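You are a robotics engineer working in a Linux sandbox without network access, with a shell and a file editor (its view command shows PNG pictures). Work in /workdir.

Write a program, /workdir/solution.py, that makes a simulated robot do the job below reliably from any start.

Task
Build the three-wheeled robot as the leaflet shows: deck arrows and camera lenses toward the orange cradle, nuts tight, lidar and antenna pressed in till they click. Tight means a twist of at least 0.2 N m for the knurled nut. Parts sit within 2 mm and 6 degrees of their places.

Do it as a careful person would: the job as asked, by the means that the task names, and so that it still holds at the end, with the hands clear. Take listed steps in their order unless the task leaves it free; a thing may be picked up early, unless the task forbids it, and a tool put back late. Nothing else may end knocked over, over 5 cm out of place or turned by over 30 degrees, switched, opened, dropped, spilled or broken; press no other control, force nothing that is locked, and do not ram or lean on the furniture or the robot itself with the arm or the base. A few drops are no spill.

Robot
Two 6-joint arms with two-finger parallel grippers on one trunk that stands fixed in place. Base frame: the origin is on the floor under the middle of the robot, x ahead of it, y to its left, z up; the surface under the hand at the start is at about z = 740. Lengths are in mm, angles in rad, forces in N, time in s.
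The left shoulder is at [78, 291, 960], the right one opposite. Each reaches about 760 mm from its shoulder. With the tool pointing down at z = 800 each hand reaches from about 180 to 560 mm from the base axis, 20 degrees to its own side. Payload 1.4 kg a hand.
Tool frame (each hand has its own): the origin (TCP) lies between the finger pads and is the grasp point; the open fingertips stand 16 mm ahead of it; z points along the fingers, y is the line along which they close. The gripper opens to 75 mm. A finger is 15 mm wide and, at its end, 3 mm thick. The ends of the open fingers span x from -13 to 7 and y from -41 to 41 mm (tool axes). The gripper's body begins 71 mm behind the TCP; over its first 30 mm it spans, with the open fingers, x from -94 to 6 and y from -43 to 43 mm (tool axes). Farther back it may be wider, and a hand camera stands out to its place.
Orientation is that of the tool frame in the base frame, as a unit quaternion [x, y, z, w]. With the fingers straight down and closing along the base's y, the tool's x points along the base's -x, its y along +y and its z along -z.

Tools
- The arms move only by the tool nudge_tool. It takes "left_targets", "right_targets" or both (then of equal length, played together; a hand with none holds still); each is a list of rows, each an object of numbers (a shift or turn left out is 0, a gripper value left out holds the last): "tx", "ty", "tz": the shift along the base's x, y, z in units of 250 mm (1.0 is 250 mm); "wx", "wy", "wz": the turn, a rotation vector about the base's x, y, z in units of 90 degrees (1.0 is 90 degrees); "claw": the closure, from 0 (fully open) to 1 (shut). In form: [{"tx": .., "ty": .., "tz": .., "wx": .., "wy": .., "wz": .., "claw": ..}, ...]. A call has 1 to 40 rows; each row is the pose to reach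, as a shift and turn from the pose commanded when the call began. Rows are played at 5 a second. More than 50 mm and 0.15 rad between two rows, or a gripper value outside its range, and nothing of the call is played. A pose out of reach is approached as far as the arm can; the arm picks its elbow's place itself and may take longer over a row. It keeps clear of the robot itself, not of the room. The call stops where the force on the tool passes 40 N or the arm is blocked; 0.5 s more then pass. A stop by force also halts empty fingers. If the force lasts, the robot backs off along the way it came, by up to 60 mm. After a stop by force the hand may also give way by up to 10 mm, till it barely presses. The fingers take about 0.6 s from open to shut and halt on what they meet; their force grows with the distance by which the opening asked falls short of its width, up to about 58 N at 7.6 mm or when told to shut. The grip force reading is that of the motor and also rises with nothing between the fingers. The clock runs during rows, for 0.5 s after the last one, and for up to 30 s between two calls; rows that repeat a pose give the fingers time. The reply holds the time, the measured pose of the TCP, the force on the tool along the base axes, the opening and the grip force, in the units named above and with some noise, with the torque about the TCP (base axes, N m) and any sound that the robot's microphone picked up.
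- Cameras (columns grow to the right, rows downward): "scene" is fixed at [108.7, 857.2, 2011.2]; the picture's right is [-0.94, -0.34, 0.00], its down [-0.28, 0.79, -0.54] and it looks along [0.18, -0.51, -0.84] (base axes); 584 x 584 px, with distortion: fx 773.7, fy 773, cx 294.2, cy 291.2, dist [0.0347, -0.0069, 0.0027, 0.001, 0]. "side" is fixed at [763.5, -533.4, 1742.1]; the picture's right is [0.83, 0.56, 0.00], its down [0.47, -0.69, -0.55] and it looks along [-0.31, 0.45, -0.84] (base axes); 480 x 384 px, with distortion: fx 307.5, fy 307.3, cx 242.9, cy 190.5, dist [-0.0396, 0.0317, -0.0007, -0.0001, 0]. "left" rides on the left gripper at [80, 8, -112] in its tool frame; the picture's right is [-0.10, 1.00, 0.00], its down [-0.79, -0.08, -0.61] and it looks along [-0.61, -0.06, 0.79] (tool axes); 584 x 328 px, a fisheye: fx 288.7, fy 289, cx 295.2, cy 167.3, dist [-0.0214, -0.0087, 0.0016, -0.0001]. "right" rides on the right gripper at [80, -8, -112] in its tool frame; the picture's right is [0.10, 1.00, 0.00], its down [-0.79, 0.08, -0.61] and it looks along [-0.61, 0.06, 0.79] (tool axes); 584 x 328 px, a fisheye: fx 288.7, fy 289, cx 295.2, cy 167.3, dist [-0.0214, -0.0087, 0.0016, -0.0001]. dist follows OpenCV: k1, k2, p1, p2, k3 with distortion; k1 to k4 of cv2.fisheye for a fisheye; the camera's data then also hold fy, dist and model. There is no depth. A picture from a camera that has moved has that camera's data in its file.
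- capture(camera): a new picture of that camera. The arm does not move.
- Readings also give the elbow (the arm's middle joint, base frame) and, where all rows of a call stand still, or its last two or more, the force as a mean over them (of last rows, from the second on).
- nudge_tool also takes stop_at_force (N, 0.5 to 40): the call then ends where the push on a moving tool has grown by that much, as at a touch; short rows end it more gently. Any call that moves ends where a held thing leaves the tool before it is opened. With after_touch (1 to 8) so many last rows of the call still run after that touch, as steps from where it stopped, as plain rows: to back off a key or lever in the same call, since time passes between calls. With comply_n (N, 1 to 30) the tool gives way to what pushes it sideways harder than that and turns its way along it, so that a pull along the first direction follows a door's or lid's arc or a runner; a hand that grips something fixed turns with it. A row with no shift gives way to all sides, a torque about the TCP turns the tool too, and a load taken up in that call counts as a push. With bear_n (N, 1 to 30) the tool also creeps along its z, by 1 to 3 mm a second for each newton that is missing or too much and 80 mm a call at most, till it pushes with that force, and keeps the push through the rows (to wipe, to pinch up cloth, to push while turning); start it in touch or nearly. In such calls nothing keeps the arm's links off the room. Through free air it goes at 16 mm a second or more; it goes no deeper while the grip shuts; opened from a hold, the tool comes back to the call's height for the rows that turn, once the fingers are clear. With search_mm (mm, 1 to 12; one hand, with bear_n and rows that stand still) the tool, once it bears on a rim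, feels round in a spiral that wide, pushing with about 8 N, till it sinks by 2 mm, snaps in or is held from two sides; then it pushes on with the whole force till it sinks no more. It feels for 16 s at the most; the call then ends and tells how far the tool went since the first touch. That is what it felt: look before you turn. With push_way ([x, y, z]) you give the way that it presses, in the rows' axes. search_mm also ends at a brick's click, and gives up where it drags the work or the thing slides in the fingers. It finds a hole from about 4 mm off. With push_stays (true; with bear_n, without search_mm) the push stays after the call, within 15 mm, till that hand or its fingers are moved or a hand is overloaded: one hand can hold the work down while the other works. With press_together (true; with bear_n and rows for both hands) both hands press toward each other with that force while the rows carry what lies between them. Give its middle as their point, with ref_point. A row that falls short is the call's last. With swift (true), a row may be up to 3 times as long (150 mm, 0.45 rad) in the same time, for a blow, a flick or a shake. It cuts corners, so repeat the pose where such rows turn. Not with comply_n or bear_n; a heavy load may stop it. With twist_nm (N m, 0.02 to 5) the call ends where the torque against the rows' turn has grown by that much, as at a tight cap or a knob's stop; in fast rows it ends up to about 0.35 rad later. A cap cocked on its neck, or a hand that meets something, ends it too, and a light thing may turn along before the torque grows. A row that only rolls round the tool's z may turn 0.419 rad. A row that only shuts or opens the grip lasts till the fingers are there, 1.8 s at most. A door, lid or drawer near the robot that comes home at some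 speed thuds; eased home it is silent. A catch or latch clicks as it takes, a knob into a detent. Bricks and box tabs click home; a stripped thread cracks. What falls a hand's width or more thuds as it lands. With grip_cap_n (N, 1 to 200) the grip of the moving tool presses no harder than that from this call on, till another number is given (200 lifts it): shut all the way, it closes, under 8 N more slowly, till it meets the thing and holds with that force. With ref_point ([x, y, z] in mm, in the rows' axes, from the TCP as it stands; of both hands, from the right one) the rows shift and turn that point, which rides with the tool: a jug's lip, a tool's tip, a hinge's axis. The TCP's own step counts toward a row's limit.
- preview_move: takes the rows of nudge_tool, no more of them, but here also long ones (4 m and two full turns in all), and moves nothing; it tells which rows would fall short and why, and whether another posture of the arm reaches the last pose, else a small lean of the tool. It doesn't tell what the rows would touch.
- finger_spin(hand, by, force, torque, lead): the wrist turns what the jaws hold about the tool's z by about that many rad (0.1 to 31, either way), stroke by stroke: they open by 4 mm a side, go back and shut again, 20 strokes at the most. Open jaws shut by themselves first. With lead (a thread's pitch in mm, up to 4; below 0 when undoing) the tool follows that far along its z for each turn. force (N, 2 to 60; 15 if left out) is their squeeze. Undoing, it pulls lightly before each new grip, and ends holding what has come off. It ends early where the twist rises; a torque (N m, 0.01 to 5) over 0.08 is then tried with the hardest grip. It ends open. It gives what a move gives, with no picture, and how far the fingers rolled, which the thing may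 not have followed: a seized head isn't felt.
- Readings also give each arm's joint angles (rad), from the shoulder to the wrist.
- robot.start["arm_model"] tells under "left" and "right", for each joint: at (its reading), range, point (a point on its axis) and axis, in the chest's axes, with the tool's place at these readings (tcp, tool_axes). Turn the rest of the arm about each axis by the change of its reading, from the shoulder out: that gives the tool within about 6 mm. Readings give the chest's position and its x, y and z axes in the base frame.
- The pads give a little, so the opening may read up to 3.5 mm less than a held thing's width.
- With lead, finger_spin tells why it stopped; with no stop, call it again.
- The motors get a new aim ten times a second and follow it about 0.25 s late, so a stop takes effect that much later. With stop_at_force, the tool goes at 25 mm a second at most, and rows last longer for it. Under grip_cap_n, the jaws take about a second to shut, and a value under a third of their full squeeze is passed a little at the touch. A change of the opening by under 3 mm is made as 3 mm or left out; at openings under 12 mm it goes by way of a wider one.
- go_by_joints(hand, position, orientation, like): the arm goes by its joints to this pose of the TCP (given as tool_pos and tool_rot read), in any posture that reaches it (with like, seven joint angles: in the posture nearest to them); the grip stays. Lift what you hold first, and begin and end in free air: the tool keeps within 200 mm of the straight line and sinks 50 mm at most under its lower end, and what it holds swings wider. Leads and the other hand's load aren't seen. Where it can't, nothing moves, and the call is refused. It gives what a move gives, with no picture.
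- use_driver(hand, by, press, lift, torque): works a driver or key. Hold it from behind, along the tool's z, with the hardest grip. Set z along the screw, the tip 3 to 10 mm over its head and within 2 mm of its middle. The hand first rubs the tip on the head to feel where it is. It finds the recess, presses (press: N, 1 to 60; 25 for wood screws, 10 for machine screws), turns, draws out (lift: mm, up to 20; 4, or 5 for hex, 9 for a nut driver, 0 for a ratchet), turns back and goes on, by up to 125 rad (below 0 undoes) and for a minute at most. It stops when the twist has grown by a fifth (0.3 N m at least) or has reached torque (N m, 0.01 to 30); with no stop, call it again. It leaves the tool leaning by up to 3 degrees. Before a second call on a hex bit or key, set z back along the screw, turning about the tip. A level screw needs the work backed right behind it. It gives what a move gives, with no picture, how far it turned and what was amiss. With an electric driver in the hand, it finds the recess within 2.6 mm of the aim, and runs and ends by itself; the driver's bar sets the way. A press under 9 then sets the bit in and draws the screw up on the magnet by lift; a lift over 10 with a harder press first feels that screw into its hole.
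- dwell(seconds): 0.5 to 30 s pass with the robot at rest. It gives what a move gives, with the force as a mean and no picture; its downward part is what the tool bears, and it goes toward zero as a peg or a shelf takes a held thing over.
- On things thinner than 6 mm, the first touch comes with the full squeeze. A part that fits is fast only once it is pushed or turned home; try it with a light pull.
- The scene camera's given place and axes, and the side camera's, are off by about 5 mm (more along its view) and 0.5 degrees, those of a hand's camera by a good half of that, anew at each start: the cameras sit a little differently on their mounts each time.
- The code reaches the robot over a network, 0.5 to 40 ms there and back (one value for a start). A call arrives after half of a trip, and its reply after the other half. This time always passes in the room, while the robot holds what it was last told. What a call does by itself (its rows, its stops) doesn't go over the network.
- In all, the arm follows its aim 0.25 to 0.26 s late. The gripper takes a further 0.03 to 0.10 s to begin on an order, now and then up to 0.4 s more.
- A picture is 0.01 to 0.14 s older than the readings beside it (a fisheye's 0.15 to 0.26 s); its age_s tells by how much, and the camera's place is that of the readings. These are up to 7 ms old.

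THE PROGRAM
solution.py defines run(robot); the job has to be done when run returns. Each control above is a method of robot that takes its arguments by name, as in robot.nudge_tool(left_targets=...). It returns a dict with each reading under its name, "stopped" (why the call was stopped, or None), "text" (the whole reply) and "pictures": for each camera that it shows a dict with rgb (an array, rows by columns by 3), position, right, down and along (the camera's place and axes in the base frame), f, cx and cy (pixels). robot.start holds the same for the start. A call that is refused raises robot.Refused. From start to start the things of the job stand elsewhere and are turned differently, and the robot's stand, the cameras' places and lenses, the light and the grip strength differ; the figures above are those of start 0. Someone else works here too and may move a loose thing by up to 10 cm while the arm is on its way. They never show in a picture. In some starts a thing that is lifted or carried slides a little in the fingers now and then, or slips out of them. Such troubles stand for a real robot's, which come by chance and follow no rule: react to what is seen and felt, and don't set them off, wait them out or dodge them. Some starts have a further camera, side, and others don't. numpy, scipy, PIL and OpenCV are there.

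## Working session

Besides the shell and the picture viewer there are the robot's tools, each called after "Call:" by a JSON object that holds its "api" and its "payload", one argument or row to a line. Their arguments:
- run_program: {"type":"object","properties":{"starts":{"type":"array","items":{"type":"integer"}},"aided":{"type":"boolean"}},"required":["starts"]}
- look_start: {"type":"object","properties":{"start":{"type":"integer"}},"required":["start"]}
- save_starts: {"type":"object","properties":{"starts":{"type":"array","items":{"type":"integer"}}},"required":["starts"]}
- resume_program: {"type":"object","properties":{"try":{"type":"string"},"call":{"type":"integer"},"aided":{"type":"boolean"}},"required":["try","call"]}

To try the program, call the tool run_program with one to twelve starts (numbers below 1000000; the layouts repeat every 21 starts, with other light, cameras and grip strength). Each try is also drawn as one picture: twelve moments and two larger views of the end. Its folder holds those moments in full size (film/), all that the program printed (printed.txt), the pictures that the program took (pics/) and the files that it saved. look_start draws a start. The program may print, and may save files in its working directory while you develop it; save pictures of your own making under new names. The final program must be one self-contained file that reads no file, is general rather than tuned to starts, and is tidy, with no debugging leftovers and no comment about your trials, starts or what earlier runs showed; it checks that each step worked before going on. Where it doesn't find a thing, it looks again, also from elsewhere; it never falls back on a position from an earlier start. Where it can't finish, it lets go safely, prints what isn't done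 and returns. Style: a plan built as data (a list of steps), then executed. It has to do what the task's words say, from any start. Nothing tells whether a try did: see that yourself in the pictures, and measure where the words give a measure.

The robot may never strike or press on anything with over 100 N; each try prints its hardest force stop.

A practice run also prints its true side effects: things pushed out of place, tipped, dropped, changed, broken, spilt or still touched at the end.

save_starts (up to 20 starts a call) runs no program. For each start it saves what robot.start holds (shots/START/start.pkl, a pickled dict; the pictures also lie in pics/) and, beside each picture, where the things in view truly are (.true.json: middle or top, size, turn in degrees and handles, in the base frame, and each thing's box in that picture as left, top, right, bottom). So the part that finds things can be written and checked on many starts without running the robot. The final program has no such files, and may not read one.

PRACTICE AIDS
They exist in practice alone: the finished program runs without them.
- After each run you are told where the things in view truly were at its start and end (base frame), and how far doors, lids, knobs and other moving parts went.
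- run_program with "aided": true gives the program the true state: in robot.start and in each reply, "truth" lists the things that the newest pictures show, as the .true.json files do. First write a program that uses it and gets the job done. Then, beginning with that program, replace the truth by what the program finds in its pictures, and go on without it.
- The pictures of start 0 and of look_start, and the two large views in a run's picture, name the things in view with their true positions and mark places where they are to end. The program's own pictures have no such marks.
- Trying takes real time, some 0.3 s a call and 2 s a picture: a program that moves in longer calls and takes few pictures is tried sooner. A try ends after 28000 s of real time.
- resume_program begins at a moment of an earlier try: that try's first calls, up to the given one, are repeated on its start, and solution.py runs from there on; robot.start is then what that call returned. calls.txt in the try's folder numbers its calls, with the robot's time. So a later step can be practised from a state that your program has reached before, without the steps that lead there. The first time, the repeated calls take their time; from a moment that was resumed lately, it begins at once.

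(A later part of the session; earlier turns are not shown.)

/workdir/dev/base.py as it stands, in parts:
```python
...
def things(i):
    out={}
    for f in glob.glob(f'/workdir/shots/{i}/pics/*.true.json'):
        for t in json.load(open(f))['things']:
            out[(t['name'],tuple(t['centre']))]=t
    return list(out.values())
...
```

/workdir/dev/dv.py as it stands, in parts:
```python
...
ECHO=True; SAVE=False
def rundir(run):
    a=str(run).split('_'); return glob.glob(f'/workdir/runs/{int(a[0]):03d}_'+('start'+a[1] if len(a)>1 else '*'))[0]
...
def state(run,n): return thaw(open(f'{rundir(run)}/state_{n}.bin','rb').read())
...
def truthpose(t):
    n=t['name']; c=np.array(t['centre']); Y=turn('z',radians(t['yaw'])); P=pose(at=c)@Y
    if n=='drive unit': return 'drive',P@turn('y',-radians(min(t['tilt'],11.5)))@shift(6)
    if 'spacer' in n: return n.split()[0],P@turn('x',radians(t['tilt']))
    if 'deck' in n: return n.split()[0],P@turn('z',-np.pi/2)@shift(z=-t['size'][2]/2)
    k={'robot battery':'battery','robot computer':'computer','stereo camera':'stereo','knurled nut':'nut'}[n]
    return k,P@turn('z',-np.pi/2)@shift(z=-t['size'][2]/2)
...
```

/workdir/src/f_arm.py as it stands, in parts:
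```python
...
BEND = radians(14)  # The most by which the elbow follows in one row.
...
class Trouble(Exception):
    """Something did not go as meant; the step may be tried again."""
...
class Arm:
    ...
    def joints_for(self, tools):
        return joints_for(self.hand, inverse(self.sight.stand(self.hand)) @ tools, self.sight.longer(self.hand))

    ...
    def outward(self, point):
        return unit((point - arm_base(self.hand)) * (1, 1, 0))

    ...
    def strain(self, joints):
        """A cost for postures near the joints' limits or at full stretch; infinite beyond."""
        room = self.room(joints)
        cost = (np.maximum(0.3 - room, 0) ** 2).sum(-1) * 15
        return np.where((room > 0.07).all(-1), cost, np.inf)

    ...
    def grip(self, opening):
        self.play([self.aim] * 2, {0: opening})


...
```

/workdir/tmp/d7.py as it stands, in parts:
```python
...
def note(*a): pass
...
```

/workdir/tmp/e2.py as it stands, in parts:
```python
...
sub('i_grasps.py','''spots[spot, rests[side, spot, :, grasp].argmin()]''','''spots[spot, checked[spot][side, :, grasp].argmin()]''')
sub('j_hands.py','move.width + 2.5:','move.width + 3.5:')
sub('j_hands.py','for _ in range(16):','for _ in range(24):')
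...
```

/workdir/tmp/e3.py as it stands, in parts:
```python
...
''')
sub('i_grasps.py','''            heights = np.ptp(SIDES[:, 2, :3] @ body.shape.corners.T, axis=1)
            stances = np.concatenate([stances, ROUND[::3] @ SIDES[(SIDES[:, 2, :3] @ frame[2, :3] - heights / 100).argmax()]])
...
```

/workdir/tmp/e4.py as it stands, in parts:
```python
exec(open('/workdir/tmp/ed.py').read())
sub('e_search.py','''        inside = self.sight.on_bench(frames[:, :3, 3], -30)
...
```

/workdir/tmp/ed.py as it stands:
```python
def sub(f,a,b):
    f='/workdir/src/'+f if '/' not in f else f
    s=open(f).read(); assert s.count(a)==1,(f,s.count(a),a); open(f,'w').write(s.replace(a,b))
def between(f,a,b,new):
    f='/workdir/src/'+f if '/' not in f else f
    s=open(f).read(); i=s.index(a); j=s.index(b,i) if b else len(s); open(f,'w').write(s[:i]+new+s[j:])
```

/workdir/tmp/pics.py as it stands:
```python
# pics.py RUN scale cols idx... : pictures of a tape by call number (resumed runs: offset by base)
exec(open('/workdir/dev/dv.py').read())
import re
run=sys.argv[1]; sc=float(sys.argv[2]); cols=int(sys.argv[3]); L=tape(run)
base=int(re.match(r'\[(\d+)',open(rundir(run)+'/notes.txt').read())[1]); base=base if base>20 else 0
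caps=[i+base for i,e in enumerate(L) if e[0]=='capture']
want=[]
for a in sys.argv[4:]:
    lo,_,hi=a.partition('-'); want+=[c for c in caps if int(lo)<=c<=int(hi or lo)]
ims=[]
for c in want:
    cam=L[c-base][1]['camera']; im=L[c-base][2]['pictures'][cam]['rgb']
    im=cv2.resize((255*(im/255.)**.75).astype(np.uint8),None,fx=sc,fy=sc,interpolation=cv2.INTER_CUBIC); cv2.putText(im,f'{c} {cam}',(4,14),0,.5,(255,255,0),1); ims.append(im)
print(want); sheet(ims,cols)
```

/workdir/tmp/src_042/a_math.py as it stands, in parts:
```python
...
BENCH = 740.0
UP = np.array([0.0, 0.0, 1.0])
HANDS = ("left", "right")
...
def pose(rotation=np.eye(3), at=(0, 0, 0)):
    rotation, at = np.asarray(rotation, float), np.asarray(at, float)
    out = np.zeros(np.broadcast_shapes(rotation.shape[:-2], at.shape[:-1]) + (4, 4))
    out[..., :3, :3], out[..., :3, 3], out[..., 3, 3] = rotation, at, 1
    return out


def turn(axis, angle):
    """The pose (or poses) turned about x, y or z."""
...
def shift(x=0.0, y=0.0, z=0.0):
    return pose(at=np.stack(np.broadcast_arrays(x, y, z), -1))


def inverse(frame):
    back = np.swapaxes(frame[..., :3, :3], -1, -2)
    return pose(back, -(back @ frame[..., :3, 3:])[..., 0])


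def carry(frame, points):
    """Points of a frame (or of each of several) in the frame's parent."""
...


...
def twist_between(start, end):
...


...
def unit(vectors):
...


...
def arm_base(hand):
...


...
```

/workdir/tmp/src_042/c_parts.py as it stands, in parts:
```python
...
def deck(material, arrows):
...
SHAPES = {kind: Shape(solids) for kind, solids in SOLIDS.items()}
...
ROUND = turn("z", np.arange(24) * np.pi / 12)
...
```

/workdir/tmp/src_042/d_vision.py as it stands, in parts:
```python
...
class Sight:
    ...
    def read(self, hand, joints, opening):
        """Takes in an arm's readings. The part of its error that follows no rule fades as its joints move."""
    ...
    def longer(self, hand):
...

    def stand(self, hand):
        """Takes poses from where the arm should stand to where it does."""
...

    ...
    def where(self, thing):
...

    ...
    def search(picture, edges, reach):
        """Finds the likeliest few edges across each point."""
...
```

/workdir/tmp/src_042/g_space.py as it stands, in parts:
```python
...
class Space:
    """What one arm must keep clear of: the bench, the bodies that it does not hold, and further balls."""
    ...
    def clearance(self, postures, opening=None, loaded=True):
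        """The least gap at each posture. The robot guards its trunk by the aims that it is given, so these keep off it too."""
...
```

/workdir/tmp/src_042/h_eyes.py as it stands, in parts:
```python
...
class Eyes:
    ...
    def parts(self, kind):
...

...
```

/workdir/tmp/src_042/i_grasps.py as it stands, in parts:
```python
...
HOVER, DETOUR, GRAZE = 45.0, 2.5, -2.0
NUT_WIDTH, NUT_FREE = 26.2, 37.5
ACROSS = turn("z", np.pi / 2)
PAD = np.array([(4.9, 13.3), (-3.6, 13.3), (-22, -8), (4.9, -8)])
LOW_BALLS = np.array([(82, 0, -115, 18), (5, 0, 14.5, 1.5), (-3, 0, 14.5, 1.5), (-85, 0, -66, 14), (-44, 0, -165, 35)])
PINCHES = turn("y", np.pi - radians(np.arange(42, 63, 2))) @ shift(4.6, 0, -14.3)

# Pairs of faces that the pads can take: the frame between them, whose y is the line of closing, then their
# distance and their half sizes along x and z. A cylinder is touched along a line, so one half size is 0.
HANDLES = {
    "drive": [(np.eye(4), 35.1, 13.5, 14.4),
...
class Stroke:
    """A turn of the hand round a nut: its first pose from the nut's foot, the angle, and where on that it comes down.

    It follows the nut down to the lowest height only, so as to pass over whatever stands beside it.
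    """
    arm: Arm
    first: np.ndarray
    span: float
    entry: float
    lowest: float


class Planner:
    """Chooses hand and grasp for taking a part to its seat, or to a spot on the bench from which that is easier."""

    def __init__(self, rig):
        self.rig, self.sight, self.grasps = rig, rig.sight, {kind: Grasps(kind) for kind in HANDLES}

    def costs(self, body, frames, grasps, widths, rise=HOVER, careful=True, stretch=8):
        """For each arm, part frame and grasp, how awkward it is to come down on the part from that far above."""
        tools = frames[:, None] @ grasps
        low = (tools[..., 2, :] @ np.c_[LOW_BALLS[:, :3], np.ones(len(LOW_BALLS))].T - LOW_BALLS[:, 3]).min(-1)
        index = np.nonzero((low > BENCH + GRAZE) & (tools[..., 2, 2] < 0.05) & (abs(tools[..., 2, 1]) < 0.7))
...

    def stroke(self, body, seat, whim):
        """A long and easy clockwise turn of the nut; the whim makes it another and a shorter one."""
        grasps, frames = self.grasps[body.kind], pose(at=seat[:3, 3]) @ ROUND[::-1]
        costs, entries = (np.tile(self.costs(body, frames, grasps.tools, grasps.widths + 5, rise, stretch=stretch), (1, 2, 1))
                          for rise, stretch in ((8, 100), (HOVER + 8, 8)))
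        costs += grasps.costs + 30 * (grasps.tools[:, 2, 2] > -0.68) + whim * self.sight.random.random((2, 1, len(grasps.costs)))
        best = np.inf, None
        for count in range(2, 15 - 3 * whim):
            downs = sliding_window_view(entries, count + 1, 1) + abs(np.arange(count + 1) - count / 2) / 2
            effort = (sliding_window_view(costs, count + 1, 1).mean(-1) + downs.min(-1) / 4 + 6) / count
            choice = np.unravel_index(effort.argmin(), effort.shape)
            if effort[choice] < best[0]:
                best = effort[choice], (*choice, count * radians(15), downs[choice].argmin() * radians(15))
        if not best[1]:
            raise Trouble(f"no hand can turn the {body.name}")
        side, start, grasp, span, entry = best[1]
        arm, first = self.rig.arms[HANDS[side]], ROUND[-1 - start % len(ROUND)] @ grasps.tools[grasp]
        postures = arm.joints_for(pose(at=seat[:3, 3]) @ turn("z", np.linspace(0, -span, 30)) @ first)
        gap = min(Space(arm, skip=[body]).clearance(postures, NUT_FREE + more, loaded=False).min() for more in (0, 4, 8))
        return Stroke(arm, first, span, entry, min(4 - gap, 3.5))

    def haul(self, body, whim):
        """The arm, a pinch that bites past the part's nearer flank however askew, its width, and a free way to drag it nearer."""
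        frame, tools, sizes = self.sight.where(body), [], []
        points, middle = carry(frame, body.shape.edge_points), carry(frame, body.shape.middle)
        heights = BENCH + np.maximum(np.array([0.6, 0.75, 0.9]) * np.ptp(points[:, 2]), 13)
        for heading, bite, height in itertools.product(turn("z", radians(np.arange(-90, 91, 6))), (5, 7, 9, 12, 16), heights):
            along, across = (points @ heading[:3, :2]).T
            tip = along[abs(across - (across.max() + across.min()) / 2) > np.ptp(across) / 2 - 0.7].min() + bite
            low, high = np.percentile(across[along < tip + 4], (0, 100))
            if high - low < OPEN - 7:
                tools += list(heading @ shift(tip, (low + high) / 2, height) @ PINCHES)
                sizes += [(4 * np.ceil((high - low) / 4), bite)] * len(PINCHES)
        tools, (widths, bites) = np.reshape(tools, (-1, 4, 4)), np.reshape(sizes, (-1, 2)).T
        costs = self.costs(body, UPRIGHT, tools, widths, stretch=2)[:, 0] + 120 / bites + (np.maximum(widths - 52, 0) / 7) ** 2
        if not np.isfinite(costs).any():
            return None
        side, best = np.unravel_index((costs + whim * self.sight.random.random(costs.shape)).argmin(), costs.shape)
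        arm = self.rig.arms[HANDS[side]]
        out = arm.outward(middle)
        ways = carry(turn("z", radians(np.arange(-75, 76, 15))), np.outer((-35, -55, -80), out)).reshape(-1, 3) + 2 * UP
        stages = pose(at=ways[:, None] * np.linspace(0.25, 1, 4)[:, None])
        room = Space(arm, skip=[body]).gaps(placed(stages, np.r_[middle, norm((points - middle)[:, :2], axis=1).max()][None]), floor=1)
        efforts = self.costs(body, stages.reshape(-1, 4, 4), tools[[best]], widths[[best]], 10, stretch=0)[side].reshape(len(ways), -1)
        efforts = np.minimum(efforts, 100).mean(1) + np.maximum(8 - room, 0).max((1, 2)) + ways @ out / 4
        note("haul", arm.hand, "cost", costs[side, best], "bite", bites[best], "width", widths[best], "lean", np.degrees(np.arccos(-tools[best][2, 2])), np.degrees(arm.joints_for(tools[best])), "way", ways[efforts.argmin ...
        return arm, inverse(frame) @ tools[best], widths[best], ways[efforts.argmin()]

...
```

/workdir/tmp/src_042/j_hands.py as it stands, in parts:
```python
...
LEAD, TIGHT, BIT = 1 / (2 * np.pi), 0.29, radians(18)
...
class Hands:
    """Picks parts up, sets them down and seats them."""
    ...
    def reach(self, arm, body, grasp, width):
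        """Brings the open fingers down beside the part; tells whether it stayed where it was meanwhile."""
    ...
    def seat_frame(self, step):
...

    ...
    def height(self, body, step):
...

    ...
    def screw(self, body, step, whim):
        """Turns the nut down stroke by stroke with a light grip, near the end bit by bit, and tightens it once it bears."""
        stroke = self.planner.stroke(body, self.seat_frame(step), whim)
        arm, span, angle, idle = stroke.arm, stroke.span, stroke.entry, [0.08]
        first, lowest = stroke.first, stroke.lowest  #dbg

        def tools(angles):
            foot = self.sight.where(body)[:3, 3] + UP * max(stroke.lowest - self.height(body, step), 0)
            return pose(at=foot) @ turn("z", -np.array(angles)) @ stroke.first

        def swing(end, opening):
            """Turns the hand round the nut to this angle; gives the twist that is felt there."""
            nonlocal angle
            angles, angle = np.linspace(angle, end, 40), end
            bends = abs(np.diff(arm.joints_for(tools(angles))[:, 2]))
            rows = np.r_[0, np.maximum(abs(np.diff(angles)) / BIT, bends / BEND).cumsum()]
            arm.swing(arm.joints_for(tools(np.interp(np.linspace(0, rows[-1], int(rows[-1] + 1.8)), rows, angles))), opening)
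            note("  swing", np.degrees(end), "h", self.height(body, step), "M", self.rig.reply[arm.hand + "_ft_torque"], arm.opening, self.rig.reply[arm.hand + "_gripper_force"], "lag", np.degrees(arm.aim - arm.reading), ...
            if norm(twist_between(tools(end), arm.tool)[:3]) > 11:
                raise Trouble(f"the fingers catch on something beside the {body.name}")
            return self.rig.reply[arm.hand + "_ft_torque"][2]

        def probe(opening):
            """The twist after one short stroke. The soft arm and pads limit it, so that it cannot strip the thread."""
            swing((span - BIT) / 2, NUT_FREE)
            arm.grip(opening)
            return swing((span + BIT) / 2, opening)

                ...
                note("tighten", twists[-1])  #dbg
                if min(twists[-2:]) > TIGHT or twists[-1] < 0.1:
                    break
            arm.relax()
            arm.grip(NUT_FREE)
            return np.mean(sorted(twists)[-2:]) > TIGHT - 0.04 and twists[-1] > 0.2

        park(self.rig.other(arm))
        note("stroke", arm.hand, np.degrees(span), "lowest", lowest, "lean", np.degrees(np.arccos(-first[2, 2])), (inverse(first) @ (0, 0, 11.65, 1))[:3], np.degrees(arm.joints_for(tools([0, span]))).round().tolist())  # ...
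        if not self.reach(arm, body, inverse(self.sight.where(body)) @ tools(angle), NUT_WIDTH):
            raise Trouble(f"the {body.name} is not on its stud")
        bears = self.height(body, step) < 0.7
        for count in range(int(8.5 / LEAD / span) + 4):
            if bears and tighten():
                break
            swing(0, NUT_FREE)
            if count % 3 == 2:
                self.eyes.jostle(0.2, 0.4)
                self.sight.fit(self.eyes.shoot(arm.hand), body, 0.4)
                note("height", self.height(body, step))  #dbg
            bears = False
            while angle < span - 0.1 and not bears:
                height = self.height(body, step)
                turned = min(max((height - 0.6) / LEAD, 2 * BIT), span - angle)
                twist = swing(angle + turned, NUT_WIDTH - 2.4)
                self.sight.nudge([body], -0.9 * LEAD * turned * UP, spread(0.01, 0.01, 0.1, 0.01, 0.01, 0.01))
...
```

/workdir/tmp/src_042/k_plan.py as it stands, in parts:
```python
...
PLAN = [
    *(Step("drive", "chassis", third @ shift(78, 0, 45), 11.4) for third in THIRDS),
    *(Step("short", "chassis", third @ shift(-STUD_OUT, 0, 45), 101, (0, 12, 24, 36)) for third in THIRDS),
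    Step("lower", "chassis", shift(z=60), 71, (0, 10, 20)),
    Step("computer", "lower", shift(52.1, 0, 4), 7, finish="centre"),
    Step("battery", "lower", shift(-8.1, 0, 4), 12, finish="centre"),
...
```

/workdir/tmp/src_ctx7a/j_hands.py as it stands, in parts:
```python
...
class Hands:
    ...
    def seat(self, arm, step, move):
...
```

```bash
cd /workdir; cat > tmp/e1.py <<'EOF'
exec(open('/workdir/tmp/ed.py').read())
sub('i_grasps.py','''NUT_WIDTH, NUT_FREE = 26.2, 37.5
''','''NUT_WIDTH, NUT_FREE, NUT_LIFT = 26.2, 37.5, 5.3
''')
sub('i_grasps.py','''PINCHES = turn("y", np.pi - radians(np.arange(42, 63, 2))) @ shift(4.6, 0, -14.3)
''','''PINCHES = turn("y", np.pi - radians(np.arange(42, 63, 2))) @ shift(4.6, 0, -14.3)
# Tool poses from a nut's foot, with the pads centred on the knurl and the fingertips just above the deck.
TWIRLS = np.array([shift(-4.3, 0, 4.5 + 16 * np.cos(lean) + 6.6 * np.sin(lean)) @ turn("y", np.pi - lean)
                   for lean in radians(np.arange(0, 61, 7.5))])
''')
between('i_grasps.py','''    It follows the nut down to the lowest''','''

class Planner''','''    On the way back the open fingers are lifted so as to pass over whatever stands beside the nut.
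    """
    arm: Arm
    first: np.ndarray
    span: float
    entry: float
    lift: float
''')
between('i_grasps.py','''    def stroke(self''','''    def haul(''','''    def stroke(self, body, seat, whim):
        """A long and easy clockwise turn of the nut, in which no joint with play turns back; the whim makes it another one."""
        frames, arms = pose(at=seat[:3, 3]) @ np.tile(ROUND[::-1], (2, 1, 1)), list(self.rig.arms.values())
        starts, turns, returns, entries = (
            self.costs(body, shift(z=lift) @ frames, TWIRLS, np.full(len(TWIRLS), width), rise, stretch=stretch)
            for lift, width, rise, stretch in ((0, NUT_FREE - 1, 8, 0), (0, NUT_WIDTH - 5, 8, 100),
                                               (NUT_LIFT, NUT_FREE - 6, 8, 100), (NUT_LIFT, NUT_FREE - 6, HOVER + 8, 8)))
        rolls = np.array([arm.joints_for(frames[:, None] @ TWIRLS)[..., 5] for arm in arms])
        costs = np.where(abs(rolls) < 1.27, (turns + returns) / 2, np.inf) + 30 * (TWIRLS[:, 2, 2] > -0.68)
        costs += whim * self.sight.random.random((2, 1, len(TWIRLS)))
        best = np.inf, None
        for count in range(2, 11 - 2 * whim):
            start, whole, downs = (sliding_window_view(part, count + 1, 1) for part in (np.minimum(starts, 30), costs, entries))
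            downs = downs + abs(np.arange(count + 1) - count / 2) / 2
            effort = (start[..., :3].mean(-1) + whole.mean(-1) + downs.min(-1) / 4 + 7) / count
            choice = np.unravel_index(effort.argmin(), effort.shape)
            if effort[choice] < best[0]:
                best = effort[choice], (*choice, count * radians(15), downs[choice].argmin() * radians(15))
        if not best[1]:
            raise Trouble(f"no hand can turn the {body.name}")
        side, start, lean, span, entry = best[1]
        arm, first = arms[side], ROUND[-1 - start % len(ROUND)] @ TWIRLS[lean]
        postures = arm.joints_for(pose(at=seat[:3, 3]) @ turn("z", np.linspace(0, -span, 30)) @ first)
        gap = min(Space(arm, skip=[body]).clearance(postures, NUT_FREE + more, loaded=False).min() for more in (0, 4, 8))
        note("stroke cost", best[0], "start", starts[side, start:start + 3, lean], "whole", costs[side, start:start + int(span / 0.26) + 1, lean], gap)  #dbg
        return Stroke(arm, first, span, entry, NUT_LIFT * (gap < 2.5))

''')
between('j_hands.py','''        first, lowest = stroke.first''','''            if norm(twist_between(tools(end)''','''        first = stroke.first  #dbg

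        def tools(angles, opening):
            lifts = stroke.lift * (opening == NUT_FREE) * np.clip(np.array(angles) / BIT - 1.2, 0, 1)
            feet = pose(at=self.sight.where(body)[:3, 3]) @ shift(z=np.maximum(lifts - self.height(body, step), 0))
            return feet @ turn("z", -np.array(angles)) @ stroke.first

        def swing(end, opening):
            """Turns the hand round the nut to this angle; gives the twist that is felt there."""
            nonlocal angle
            angles, angle = np.linspace(angle, end, 40), end
            steps = abs(np.diff([angles / BIT, arm.joints_for(tools(angles, opening))[:, 2] / BEND])).max(0)
            rows = np.r_[0, steps.cumsum() / 0.55]
            angles = np.interp(np.linspace(0, rows[-1], int(rows[-1] + 1.8)), rows, angles)
            arm.swing(arm.joints_for(tools(angles, opening)), opening)
            note("  swing", np.degrees(end), "h", self.height(body, step), "M", self.rig.reply[arm.hand + "_ft_torque"], arm.opening, self.rig.reply[arm.hand + "_gripper_force"], "lag", np.degrees(arm.aim - arm.reading), "off", twist_between(tools(end, opening), arm.tool)[:3] @ (turn("z", -end) @ pose(np.c_[np.cross(first[:3, 1], UP), first[:3, 1], UP]))[:3, :3])  #dbg
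''')
sub('j_hands.py','if norm(twist_between(tools(end), arm.tool)[:3]) > 11:','if norm(twist_between(tools(end, opening), arm.tool)[:3]) > 11:')
sub('j_hands.py','''            swing((span - BIT) / 2, NUT_FREE)
            arm.grip(opening)
            return swing((span + BIT) / 2, opening)''','''            swing(0, NUT_FREE)
            arm.grip(opening)
            return swing(BIT, opening)''')
between('j_hands.py','''        note("stroke", arm.hand''','''            raise Trouble(f"the {body.name} is not on its stud")''','''        note("stroke", arm.hand, np.degrees(span), "lift", stroke.lift, "lean", np.degrees(np.arccos(-first[2, 2])), np.degrees(arm.joints_for(tools([0, span], 0))).round().tolist())  #dbg
        if not self.reach(arm, body, inverse(self.sight.where(body)) @ tools(angle, NUT_FREE), NUT_WIDTH):
''')
EOF
python tmp/e1.py; cat tmp/n6.py; sed -n 60,92p src/d_vision.py
```

```text
exec(open('/workdir/dev/dv.py').read()); ECHO=False
import re
for run in sys.argv[1:]:
    txt=open(rundir(run)+'/notes.txt').read()
    m=re.search(r'\[(\d+) \d+s\] === STEP 13',txt)
    if not m: continue
    eyes=state(run,int(m[1])); H=Hands(eyes); S=eyes.sight; nuts=eyes.parts('nut')
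    for k in range(3):
        seat=H.seat_frame(PLAN[13+k]); body=nuts[k]; S.belief.values[body]=shift(z=6)@seat
        for STRETCH,whim in ((0,0),(40,0),(100,0),(100,1)):
            t=time.time(); s=H.planner.stroke(body,seat,whim); q=np.degrees(s.arm.joints_for(pose(at=seat[:3,3])@turn('z',-np.linspace(0,s.span,20))@s.first))
            print(run,k,STRETCH,whim,s.arm.hand,'span',round(np.degrees(s.span)),'entry',round(np.degrees(s.entry)),'lean',round(np.degrees(np.arccos(-s.first[2,2]))),'low',round(s.lowest,1),(inverse(s.first)@(0,0,11.65,1))[:3].round(1),'j3',q[:,2].min().round(),q[:,2].max().round(),'j4',q[:,3].max().round(),round(time.time()-t,1))
        S.belief.values[body]=seat
    """Like likeness, but a face may also lie in shadow, or something unknown may cover it."""
    plain = (material == MATERIAL["bench"]) | (material == MATERIAL["fixture"])
    dimmed = expected - np.where(plain, 0.24, 0.45)[..., None].astype(np.float32) * np.array([1, 0, 0], np.float32)
    shadow = np.where(plain, MATERIAL["shadow"], material)
    anything = 2.6 - 8 * (abs(seen[..., 1]) + abs(seen[..., 2])).clip(0, 0.3)
    return np.maximum(np.maximum(likeness(seen, expected, material), likeness(seen, dimmed, shadow) - 1), anything)


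# ---------------------------------------------------------------- what is known, and how well

# How far the joints truly are from their readings, as mean and spread in degrees: a fixed zero, sag for
# each N m of load, play against the last motion, and a rest that follows no rule.
JOINT_ERRORS = {
    "zero": ((0, 0, 0, 0, 0, 0), (0.6, 0.7, 0.8, 3.3, 2.2, 2.6)),
    "sag": ((0, 0.03, 0, 0.7, 1.0, 0), (0, 0.04, 0.08, 0.3, 0.6, 0)),
    "play": ((-0.15, -0.04, -0.03, -0.25, -0.1, -0.25), (0.07, 0.07, 0.07, 0.2, 0.1, 0.15)),
    "rest": ((0, 0, 0, 0, 0, 0), (0.08, 0.08, 0.1, 0.25, 0.15, 0.15)),
}
# How far an arm's base may be from its place, and its upper arm from its length.
BUILD_ERRORS = {"base": spread(11, 9, 3.5, 0.4, 0.5, 0.1), "length": spread(2.5, 0, 0, 0, 0, 0)}
EDGE_COUNT, EDGE_NOISE = 30, 0.45
GRAIN = 0.65  # Close up, edges are measured in steps of this length, and not in pixels.


class Belief:
    """A Kalman filter over named blocks of six numbers, each a pose or a plain vector."""

    def __init__(self):
        self.values, self.slots, self.cov = {}, {}, np.zeros((0, 0))

    def copy(self):
        twin = Belief()
        twin.values, twin.slots, twin.cov = dict(self.values), dict(self.slots), self.cov.copy()
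```

```bash
cd /workdir; grep -n "TWIRLS\|NUT_LIFT" src/*.py | cut -c1-140; grep -n "other.aim" src/f_arm.py; cat > tmp/n6.py <<'EOF'
exec(open('/workdir/dev/dv.py').read()); ECHO=False
import re
for run in sys.argv[1:]:
    txt=open(rundir(run)+'/notes.txt').read()
    m=re.search(r'\[(\d+) \d+s\] === STEP 13',txt)
    if not m: continue
    eyes=state(run,int(m[1])); H=Hands(eyes); S=eyes.sight; nuts=eyes.parts('nut')
    for k in range(3):
        seat=H.seat_frame(PLAN[13+k]); body=nuts[k]; S.belief.values[body]=shift(z=6)@seat
        for whim in (0,2):
            t=time.time(); s=H.planner.stroke(body,seat,whim); q=np.degrees(s.arm.joints_for(pose(at=seat[:3,3])@turn('z',-np.linspace(0,s.span,20))@s.first))
            print(run,k,whim,s.arm.hand,'span',round(np.degrees(s.span)),'entry',round(np.degrees(s.entry)),'lean',round(np.degrees(np.arccos(-s.first[2,2]))),'lift',s.lift,'j3',q[:,2].min().round(),q[:,2].max().round(),'j4',q[:,3].max().round(),'j6',q[[0,-1],5].round(),round(time.time()-t,1), _NOTES[-1].split('cost')[1].split('whole')[0] if whim==0 else '')
        S.belief.values[body]=seat
EOF
python tmp/n6.py 042_253 042_256 042_261 042_262 042_265 042_269 042_271 042_272 2>&1 | cut -c1-170
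```

```text
src/i_grasps.py:4:NUT_WIDTH, NUT_FREE, NUT_LIFT = 26.2, 37.5, 5.3
src/i_grasps.py:10:TWIRLS = np.array([shift(-4.3, 0, 4.5 + 16 * np.cos(lean) + 6.6 * np.sin(lean)) @ turn("y", np.pi - lean)
src/i_grasps.py:195:            self.costs(body, shift(z=lift) @ frames, TWIRLS, np.full(len(TWIRLS), width), rise, stretch=stretch)
src/i_grasps.py:197:                                               (NUT_LIFT, NUT_FREE - 6, 8, 100), (NUT_LIFT, NUT_FREE - 6, HOVER + 8, 8))
src/i_grasps.py:198:        rolls = np.array([arm.joints_for(frames[:, None] @ TWIRLS)[..., 5] for arm in arms])
src/i_grasps.py:199:        costs = np.where(abs(rolls) < 1.27, (turns + returns) / 2, np.inf) + 30 * (TWIRLS[:, 2, 2] > -0.68)
src/i_grasps.py:200:        costs += whim * self.sight.random.random((2, 1, len(TWIRLS)))
src/i_grasps.py:212:        arm, first = arms[side], ROUND[-1 - start % len(ROUND)] @ TWIRLS[lean]
src/i_grasps.py:216:        return Stroke(arm, first, span, entry, NUT_LIFT * (gap < 2.5))
131:                other.aim, other.stopped = other.reading if reply["stopped"] else other.aim, True
042_253 0 0 left span 75 entry 45 lean 45 lift 0.0 j3 44.0 67.0 j4 41.0 j6 [-37.  30.] 0.1  2.17 start [0.34 0.34 0.34] 
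042_253 0 2 left span 75 entry 45 lean 45 lift 0.0 j3 44.0 67.0 j4 41.0 j6 [-37.  30.] 0.1 
042_253 1 0 left span 135 entry 75 lean 23 lift 5.3 j3 53.0 73.0 j4 69.0 j6 [-72.  66.] 0.1  0.94 start [0.27 0.22 0.22] 
042_253 1 2 left span 90 entry 30 lean 38 lift 5.3 j3 77.0 98.0 j4 44.0 j6 [-57.  34.] 0.1 
042_253 2 0 right span 120 entry 75 lean 45 lift 5.3 j3 63.0 98.0 j4 50.0 j6 [-59.  64.] 0.1  1.08 start [0.4  0.5  1.54] 
042_253 2 2 right span 90 entry 45 lean 38 lift 5.3 j3 60.0 87.0 j4 53.0 j6 [-60.  31.] 0.1 
042_256 0 0 right span 120 entry 60 lean 45 lift 0.0 j3 52.0 95.0 j4 58.0 j6 [-69.  55.] 0.1  1.05 start [0.47 0.47 0.47] 
042_256 0 2 right span 90 entry 45 lean 38 lift 0.0 j3 63.0 83.0 j4 46.0 j6 [-50.  38.] 0.1 
042_256 1 0 right span 135 entry 60 lean 30 lift 5.3 j3 66.0 91.0 j4 61.0 j6 [-73.  69.] 0.2  0.87 start [0.35 0.35 0.35] 
042_256 1 2 right span 90 entry 45 lean 38 lift 0.0 j3 83.0 102.0 j4 41.0 j6 [-56.  35.] 0.2 
042_256 2 0 right span 135 entry 60 lean 15 lift 5.3 j3 82.0 88.0 j4 58.0 j6 [-67.  68.] 0.2  0.89 start [0.27 0.27 0.65] 
042_256 2 2 right span 90 entry 45 lean 30 lift 5.3 j3 90.0 108.0 j4 50.0 j6 [-71.  23.] 0.2 
042_261 0 0 left span 45 entry 30 lean 45 lift 0.0 j3 41.0 52.0 j4 35.0 j6 [-22.  17.] 0.1  5.97 start [0.41 0.38 0.38] 
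042_261 0 2 left span 45 entry 30 lean 45 lift 0.0 j3 41.0 52.0 j4 35.0 j6 [-22.  17.] 0.1 
042_261 1 0 left span 120 entry 45 lean 45 lift 5.3 j3 60.0 99.0 j4 56.0 j6 [-54.  70.] 0.1  1.04 start [0.44 0.44 0.57] 
042_261 1 2 left span 90 entry 30 lean 38 lift 5.3 j3 67.0 89.0 j4 47.0 j6 [-55.  35.] 0.1 
042_261 2 0 left span 90 entry 45 lean 45 lift 5.3 j3 52.0 79.0 j4 44.0 j6 [-48.  37.] 0.1  1.51 start [1.73 0.45 0.45] 
042_261 2 2 left span 90 entry 45 lean 45 lift 5.3 j3 52.0 79.0 j4 44.0 j6 [-48.  37.] 0.1 
042_262 0 0 left span 75 entry 30 lean 45 lift 0.0 j3 60.0 76.0 j4 32.0 j6 [-33.  34.] 0.1  1.64 start [0.45 0.45 0.45] 
042_262 0 2 left span 75 entry 30 lean 45 lift 0.0 j3 60.0 76.0 j4 32.0 j6 [-33.  34.] 0.1 
042_262 1 0 left span 135 entry 75 lean 23 lift 5.3 j3 64.0 81.0 j4 63.0 j6 [-66.  72.] 0.1  0.87 start [0.26 0.26 0.26] 
042_262 1 2 left span 90 entry 45 lean 45 lift 5.3 j3 81.0 112.0 j4 46.0 j6 [-70.  22.] 0.1 
042_262 2 0 left span 105 entry 45 lean 45 lift 5.3 j3 68.0 98.0 j4 44.0 j6 [-45.  59.] 0.1  1.20 start [1.83 0.44 0.44] 
042_262 2 2 right span 90 entry 30 lean 45 lift 5.3 j3 68.0 93.0 j4 40.0 j6 [-52.  35.] 0.1 
042_265 0 0 left span 105 entry 45 lean 45 lift 0.0 j3 48.0 80.0 j4 48.0 j6 [-51.  51.] 0.1  1.42 start [0.4 0.4 0.4] 
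042_265 0 2 left span 90 entry 45 lean 45 lift 0.0 j3 48.0 80.0 j4 48.0 j6 [-51.  34.] 0.1 
042_265 1 0 left span 135 entry 75 lean 23 lift 5.3 j3 69.0 85.0 j4 62.0 j6 [-67.  71.] 0.1  0.87 start [0.29 0.29 0.29] 
042_265 1 2 left span 90 entry 45 lean 30 lift 5.3 j3 76.0 96.0 j4 55.0 j6 [-69.  24.] 0.1 
042_265 2 0 right span 135 entry 45 lean 45 lift 5.3 j3 52.0 97.0 j4 61.0 j6 [-73.  72.] 0.1  1.01 start [0.47 0.47 0.52] 
042_265 2 2 left span 90 entry 45 lean 30 lift 0.0 j3 57.0 78.0 j4 58.0 j6 [-32.  59.] 0.1 
042_269 0 0 left span 120 entry 60 lean 30 lift 0.0 j3 65.0 86.0 j4 58.0 j6 [-59.  65.] 0.1  0.94 start [0.22 0.22 0.22] 
042_269 0 2 left span 90 entry 45 lean 38 lift 0.0 j3 83.0 98.0 j4 37.0 j6 [-42.  48.] 0.1 
042_269 1 0 left span 135 entry 75 lean 15 lift 5.3 j3 96.0 101.0 j4 54.0 j6 [-71.  64.] 0.2  0.85 start [0.17 0.17 0.17] 
042_269 1 2 left span 90 entry 30 lean 15 lift 5.3 j3 96.0 101.0 j4 54.0 j6 [-71.  18.] 0.2 
042_269 2 0 right span 135 entry 60 lean 8 lift 5.3 j3 62.0 64.0 j4 69.0 j6 [-58.  72.] 0.2  0.92 start [0.18 0.18 0.17] 
042_269 2 2 left span 90 entry 45 lean 30 lift 0.0 j3 84.0 103.0 j4 52.0 j6 [-25.  69.] 0.2 
042_271 0 0 left span 120 entry 60 lean 30 lift 0.0 j3 72.0 91.0 j4 54.0 j6 [-61.  63.] 0.2  0.95 start [0.33 0.33 0.34] 
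042_271 0 2 left span 90 entry 45 lean 45 lift 0.0 j3 85.0 111.0 j4 39.0 j6 [-62.  28.] 0.1 
042_271 1 0 left span 150 entry 90 lean 0 lift 5.3 j3 85.0 95.0 j4 62.0 j6 [-68.  71.] 0.2  0.79 start [0.32 0.32 0.33] 
042_271 1 2 right span 90 entry 45 lean 45 lift 0.0 j3 69.0 93.0 j4 38.0 j6 [-50.  36.] 0.2 
042_271 2 0 right span 135 entry 60 lean 8 lift 5.3 j3 61.0 64.0 j4 69.0 j6 [-73.  58.] 0.2  0.95 start [0.35 0.35 0.34] 
042_271 2 2 left span 90 entry 45 lean 15 lift 0.0 j3 79.0 84.0 j4 59.0 j6 [-26.  63.] 0.2 
042_272 0 0 left span 45 entry 30 lean 45 lift 0.0 j3 42.0 52.0 j4 35.0 j6 [-21.  17.] 0.1  5.62 start [0.42 0.42 0.41] 
042_272 0 2 left span 45 entry 30 lean 45 lift 0.0 j3 42.0 52.0 j4 35.0 j6 [-21.  17.] 0.1 
042_272 1 0 left span 120 entry 45 lean 45 lift 5.3 j3 60.0 100.0 j4 56.0 j6 [-54.  70.] 0.1  1.04 start [0.45 0.45 0.5 ] 
042_272 1 2 left span 90 entry 30 lean 38 lift 5.3 j3 67.0 89.0 j4 47.0 j6 [-55.  35.] 0.1 
042_272 2 0 right span 120 entry 75 lean 45 lift 5.3 j3 41.0 85.0 j4 59.0 j6 [-62.  60.] 0.1  1.48 start [0.49 0.47 1.58] 
042_272 2 2 left span 90 entry 45 lean 45 lift 5.3 j3 53.0 80.0 j4 43.0 j6 [-47.  37.] 0.1 
```

```bash
cd /workdir; grep -n "STEP 7" -A40 runs/042_start270/notes.txt | grep -v "   fit" | cut -c1-220 | head -30; ls runs/042_start270/*.bin | tr '\n' ' '; cat dev/dv.py
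```

```text
864:[419 772s] === STEP 7 computer
865-[419 772s] relocate (computer) ([788.55 259.7  740.48])
868-[425 782s]   candidate computer [788.22 256.11 740.06] [-0. -0.  1.] 14939.77 0.76
871-[425 782s]   candidate computer [786.03 256.74 740.3 ] [ 0.01 -0.    1.  ] 10818.72 0.18
874-[425 782s] found computer [787.99 256.07 740.13]
875-[425 782s] TROUBLE no hand gets hold of the computer 
876-[427 787s] relocate (computer) ([787.99 256.07 740.13])
879-[433 796s]   candidate computer [788.29 261.8  740.39] [ 0.01 -0.01  1.  ] 9657.43 0.66
882-[433 796s]   candidate computer [785.63 258.24 740.92] [0.03 0.02 1.  ] 7119.19 0.21
885-[433 796s]   candidate computer [788.47 271.87 740.38] [0.   0.01 1.  ] 5217.32 0.40
888-[433 797s]   candidate computer [788.66 262.23 740.23] [-0.01  0.    1.  ] 9766.82 0.66
891-[433 797s] found computer [788.79 262.05 739.81]
892-[433 797s] TROUBLE no hand gets hold of the computer 
893-[434 799s] relocate (computer) ([788.79 262.05 739.81])
896-[440 807s]   candidate computer [787.5  259.16 740.23] [0.01 0.   1.  ] 13893.89 0.68
899-[440 807s]   candidate computer [787.63 261.41 740.67] [ 0.02 -0.01  1.  ] 9617.71 0.00
902-[440 808s]   candidate computer [788.06 259.47 740.1 ] [-0. -0.  1.] 13986.68 0.68
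runs/042_start270/state_102.bin runs/042_start270/state_174.bin runs/042_start270/state_235.bin runs/042_start270/state_276.bin runs/042_start270/state_314.bin runs/042_start270/state_352.bin runs/042_start270/state_419.bin runs/042_start270/state_62.bin import os; os.environ["OPENBLAS_NUM_THREADS"]="1"
import sys,pickle,glob,json,time,os
sys.path.insert(0,'/workdir/dev')
for f in sorted(glob.glob('/workdir/src/*.py'))+['/workdir/dev/tail.py']: exec(compile(open(f).read(),f,'exec'))
from base import runlog,pics,load,things,save
ECHO=True; SAVE=False
def rundir(run):
    a=str(run).split('_'); return glob.glob(f'/workdir/runs/{int(a[0]):03d}_'+('start'+a[1] if len(a)>1 else '*'))[0]
def tape(run):
    L=pickle.load(open(rundir(run)+'/tape.pkl','rb'))
    for e in L:
        for p in e[2].get('pictures',{}).values(): p['rgb']=cv2.imdecode(np.frombuffer(p['rgb'],np.uint8),1)
    return L
def state(run,n): return thaw(open(f'{rundir(run)}/state_{n}.bin','rb').read())
class Replay:
    """feeds the recorded replies in order, whatever is asked"""
    class Refused(Exception): pass
    class End(BaseException): pass
    def __init__(s,L,i=0,stop=None): s.L=L; s.i=i; s.start=L[i][2]; s.stop=stop or len(L)-1
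    def __getattr__(s,name):
        def call(**kw):
            if s.i>=s.stop: raise Replay.End()
            s.i+=1; e=s.L[s.i]
            assert e[0]==name and set(e[1])>={k for k in kw if 'targets' in k} and e[1].get('camera')==kw.get('camera'),(s.i,e[0],list(e[1]),name,list(kw))
            return e[2]
        return call
def rd(S,r):
    for h in HANDS:
        q=np.array(r[h+'_joint angles']); s=SIDE[h]; q=np.array([s*q[0],q[1],q[3],q[4],s*(q[5]-np.pi/2),s*q[6]])
        S.read(h,q,r[h+'_gripper_width'])
def draw(S,pic,bodies,sc=2,label=''):
    im=cv2.resize((255*(pic.rgb/255.)**.75).astype(np.uint8),None,fx=sc,fy=sc,interpolation=cv2.INTER_CUBIC)
    for b in bodies:
        e=S.edges(pic,b,1500)
        if e is None: continue
        for p,t in zip(e.pixels,e.trust):
            x,y=np.round((p+.5)*sc-.5).astype(int); im[y:y+1+(sc>2),x:x+1+(sc>2)]=(0,255,0) if t>.9 else (255,0,255)
    cv2.putText(im,str(label),(4,14),0,.5,(255,255,0),1); return im
def sheet(ims,cols,path='/workdir/tmp/a.png'):
    H=max(i.shape[0] for i in ims);W=max(i.shape[1] for i in ims); m=np.zeros(((len(ims)+cols-1)//cols*H,cols*W,3),np.uint8)
    for k,i in enumerate(ims): m[k//cols*H:k//cols*H+i.shape[0],k%cols*W:k%cols*W+i.shape[1]]=i
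    save(path,m)
def truthpose(t):
    n=t['name']; c=np.array(t['centre']); Y=turn('z',radians(t['yaw'])); P=pose(at=c)@Y
    if n=='drive unit': return 'drive',P@turn('y',-radians(min(t['tilt'],11.5)))@shift(6)
    if 'spacer' in n: return n.split()[0],P@turn('x',radians(t['tilt']))
    if 'deck' in n: return n.split()[0],P@turn('z',-np.pi/2)@shift(z=-t['size'][2]/2)
    k={'robot battery':'battery','robot computer':'computer','stereo camera':'stereo','knurled nut':'nut'}[n]
    return k,P@turn('z',-np.pi/2)@shift(z=-t['size'][2]/2)
CENTRES={0:(425,-20),4:(475,-70),6:(475,30)}
def centre(lay):
    if lay%21 in CENTRES: return CENTRES[lay%21]
    c=[t['centre'] for t in things(lay%21) if t['name']=='upper deck'][0]; return c[0]-45,c[1]+235

def views(run):
    """yields (index, camera, picture data, last readings) and every reading in between via cb"""
    L=tape(run); return L
class Feed:
    """walks a tape: readings go into the rig, pictures are returned"""
    class Refused(Exception): pass
    def __init__(s,run,rig=None,i=0):
        s.L=tape(run); s.i=i; s.start=s.L[0][2]; s.rig=rig or Rig(s); s.S=s.rig.sight
    def next(s):
        while s.i+1<len(s.L):
            s.i+=1; n,kw,r,_=s.L[s.i]
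            if n=='capture': return s.S.take(kw['camera'],r['pictures'][kw['camera']])
            if 'refused' not in r: s.rig.take_in(r)
def last_state(run):
    return state(run,max(int(f.split('_')[-1][:-4]) for f in glob.glob(rundir(run)+'/state_*.bin')))
def start_of(run): return int(rundir(run).split('start')[-1])
```

```bash
cd /workdir; python tmp/pics.py 042_270 1 2 420-425; cat > tmp/h1.py <<'EOF'
exec(open('/workdir/dev/dv.py').read()); ECHO=True
eyes=state('042_270',419); H=Hands(eyes); S=eyes.sight; P=H.planner; body=eyes.parts('computer')[0]
print(S.where(body).round(2)); 
for b in S.bodies: print(b.kind, S.where(b)[:3,3].round(), end='; ')
print()
arm=eyes.rig.arms['left']; print('zero',np.degrees(S.belief.values['left','zero']).round(1), S.stand('left')[:3,3], S.longer('left'))
c=S.where(body)[:3,3]; out=arm.outward(c); head=np.arctan2(out[1],out[0])
for lean in range(40,80,3):
    for h in (13,17,20):
        best=None
        for d in np.arange(600,800,1.):
            t=pose(at=arm_base('left')*(1,1,0)+out*d+UP*(BENCH+h))@turn('z',head)@turn('y',np.pi-radians(lean))@shift(4.6,0,-14.3)
            q=arm.joints_for(t)
            if np.isfinite(arm.strain(q)): best=d,q,t
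        t=best[2]; low=(carry(t,LOW_BALLS[:,:3])[:,2]-LOW_BALLS[:,3]).min()-BENCH
        print(lean,h,'tip reach',best[0],np.degrees(best[1]).round(),'low',low.round(1), 'clear', Space(arm,skip=[body]).clearance(best[1][None],60,loaded=False).round(1))
pts=carry(S.where(body),body.shape.corners); print('corners',np.unique(np.c_[(pts-arm_base('left'))@out,(pts-arm_base('left'))@np.cross(UP,out)].round(1),axis=0))
print(P.haul(body,0))
EOF
python tmp/h1.py
```

```text
[422, 425]
[[ -0.51   0.86   0.02 788.55]
 [ -0.86  -0.51   0.   259.7 ]
 [  0.01  -0.01   1.   740.48]
 [  0.     0.     0.     1.  ]]
trunk [0. 0. 0.]; chassis [477. -69. 740.]; jig [477. -69. 740.]; racks [477. -69. 740.]; leaflet [736. -11. 741.]; upper [ 522. -304.  752.]; battery [673. 220. 740.]; computer [789. 260. 740.]; drive [ 516. -137.  784.]; drive [399. -69. 785.]; drive [516.  -1. 785.]; long [ 278. -280.  764.]; long [ 394. -428.  763.]; long [ 628. -444.  763.]; nut [ 306. -132.  739.]; nut [ 356. -521.  739.]; nut [ 698. -332.  739.]; lidar [ 430. -511.  739.]; stereo [ 387. -283.  738.]; antenna [ 567. -459.  753.]; short [443. -12. 785.]; short [ 444. -127.  785.]; short [543. -69. 785.]; lower [477. -69. 801.]; 
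zero [-0.1  0.5 -0.2 -2.5 -0.3 -3.5] [ 9.78  7.41 -0.92] -0.3527248461055255
40 13 tip reach 655.0 [-3. 82. 29. 30.  0. -0.] low 5.2 clear [-9.6]
40 17 tip reach 655.0 [-3. 82. 29. 30.  0. -0.] low 9.2 clear [-9.4]
40 20 tip reach 655.0 [-3. 82. 29. 31.  0. -0.] low 12.2 clear [-8.9]
43 13 tip reach 667.0 [-3. 84. 28. 26. -0. -0.] low 4.8 clear [-8.2]
43 17 tip reach 667.0 [-3. 83. 28. 27. -0. -0.] low 8.8 clear [-6.5]
43 20 tip reach 667.0 [-3. 83. 28. 27. -0. -0.] low 11.8 clear [-3.9]
46 13 tip reach 678.0 [-3. 84. 28. 22. -0. -0.] low 4.5 clear [-3.]
46 17 tip reach 678.0 [-3. 84. 28. 23. -0. -0.] low 8.5 clear [-3.]
46 20 tip reach 678.0 [-3. 84. 28. 23. -0. -0.] low 11.5 clear [-0.]
49 13 tip reach 688.0 [-4. 85. 29. 18. -0. -0.] low 4.1 clear [-0.4]
49 17 tip reach 688.0 [-3. 85. 29. 19. -0. -0.] low 8.1 clear [0.4]
49 20 tip reach 688.0 [-3. 84. 29. 19. -0. -0.] low 11.1 clear [3.4]
52 13 tip reach 698.0 [-4. 86. 29. 14. -0. -0.] low 3.8 clear [0.7]
52 17 tip reach 698.0 [-3. 86. 29. 15. -0. -0.] low 7.8 clear [3.8]
52 20 tip reach 698.0 [-3. 85. 29. 15. -0. -0.] low 10.8 clear [6.8]
55 13 tip reach 707.0 [-4. 87. 29. 10. -0. -0.] low -1.8 clear [-2.6]
55 17 tip reach 707.0 [-4. 87. 29. 10. -0. -0.] low 2.2 clear [1.4]
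55 20 tip reach 707.0 [-4. 86. 29. 11. -0. -0.] low 5.2 clear [4.4]
58 13 tip reach 715.0 [-4. 88. 29.  6. -0. -0.] low -9.9 clear [-10.7]
58 17 tip reach 716.0 [-4. 88. 28.  7. -0. -0.] low -5.9 clear [-6.7]
58 20 tip reach 716.0 [-4. 88. 29.  7. -0. -0.] low -2.9 clear [-3.7]
61 13 tip reach 723.0 [-4. 90. 29.  2. -0. -0.] low -18.1 clear [-18.8]
61 17 tip reach 723.0 [-4. 89. 29.  2. -0. -0.] low -14.1 clear [-14.8]
61 20 tip reach 724.0 [-4. 89. 28.  3. -0. -0.] low -11.1 clear [-11.8]
64 13 tip reach 730.0 [-4. 91. 28. -2. -0. -0.] low -26.2 clear [-26.9]
64 17 tip reach 730.0 [-4. 90. 29. -2. -0. -0.] low -22.2 clear [-22.9]
64 20 tip reach 731.0 [-4. 90. 28. -1. -0. -0.] low -19.2 clear [-19.9]
67 13 tip reach 736.0 [-4. 92. 28. -6. -0. -0.] low -34.2 clear [-35.]
67 17 tip reach 736.0 [-4. 91. 29. -6. -0. -0.] low -30.2 clear [-31.]
67 20 tip reach 737.0 [-4. 91. 28. -5. -0. -0.] low -27.2 clear [-28.]
70 13 tip reach 741.0 [ -4.  94.  28. -11.  -0.  -0.] low -42.2 clear [-42.9]
70 17 tip reach 741.0 [ -4.  93.  29. -11.  -0.  -0.] low -38.2 clear [-38.9]
70 20 tip reach 742.0 [ -4.  93.  28. -10.  -0.  -0.] low -35.2 clear [-35.9]
73 13 tip reach 745.0 [ -4.  95.  28. -15.  -0.  -0.] low -50.0 clear [-50.8]
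73 17 tip reach 745.0 [ -4.  94.  29. -15.  -0.  -0.] low -46.0 clear [-46.8]
73 20 tip reach 746.0 [ -4.  94.  29. -14.  -0.  -0.] low -43.0 clear [-43.8]
76 13 tip reach 748.0 [ -4.  96.  28. -19.  -0.  -0.] low -57.7 clear [-58.5]
76 17 tip reach 749.0 [ -4.  96.  28. -19.  -0.  -0.] low -53.7 clear [-54.5]
76 20 tip reach 749.0 [ -4.  95.  29. -19.  -0.  -0.] low -50.7 clear [-51.5]
79 13 tip reach 750.0 [ -4.  98.  28. -24.  -0.  -0.] low -65.3 clear [-66.1]
79 17 tip reach 751.0 [ -4.  97.  28. -23.  -0.  -0.] low -61.3 clear [-62.1]
79 20 tip reach 751.0 [ -4.  96.  29. -24.  -0.  -0.] low -58.3 clear [-59.1]
corners [[697.6  -2. ]
 [697.8  -1.9]
 [704.   -1. ]
 [704.1  -1. ]
 [712.7  27.3]
 [713.   27.4]
 [715.9  21.9]
 [716.   21.9]
 [744.  -21.7]
 [744.1 -21.7]
 [746.6 -27.3]
 [746.8 -27.3]
 [755.8   1.2]
 [755.9   1.2]
 [761.8   2. ]
 [762.    2. ]]
None
```

```bash
cd /workdir; cat > tmp/h2.py <<'EOF'
exec(open('/workdir/dev/dv.py').read())
for lay in range(21):
    out=[]
    for t in things(lay):
        k,P=truthpose(t); d=min((norm((P[:3,3]-arm_base(h))[:2]),h) for h in HANDS)
        if d[0]>640:
            o=unit((P[:3,3]-arm_base(d[1]))*(1,1,0)); pts=carry(P,SHAPES[k].corners)
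            out.append(f"{k} {P[:2,3].round()} d {d[0]:.0f} near {((pts-arm_base(d[1]))@o).min():.0f} skew {np.degrees(np.arccos(abs(P[:3,1]@o))):.0f}")
    print(lay,'; '.join(out))
EOF
python tmp/h2.py
```

```text
0 
1 computer [724. 411.] d 673 near 652 skew 79
2 short [ 708. -329.] d 649 near 642 skew 81; long [ 762. -375.] d 706 near 699 skew 16; computer [727. 384.] d 672 near 644 skew 2; nut [ 692. -116.] d 658 near 645 skew 46
3 battery [688. 510.] d 662 near 627 skew 52; computer [706. 245.] d 648 near 619 skew 53
4 computer [740. 309.] d 680 near 659 skew 81
5 battery [728. 375.] d 672 near 649 skew 80; nut [ 753. -381.] d 698 near 685 skew 76
6 
7 
8 
9 computer [757. 462.] d 716 near 688 skew 1; nut [736. 122.] d 699 near 686 skew 27
10 battery [778. 411.] d 727 near 688 skew 38
11 
12 
13 computer [721. 526.] d 699 near 669 skew 55; stereo [ 780. -293.] d 720 near 696 skew 64
14 
15 
16 
17 
18 computer [786. 257.] d 727 near 695 skew 28
19 
20 battery [720. 412.] d 669 near 630 skew 23; computer [755. 312.] d 695 near 663 skew 29
```

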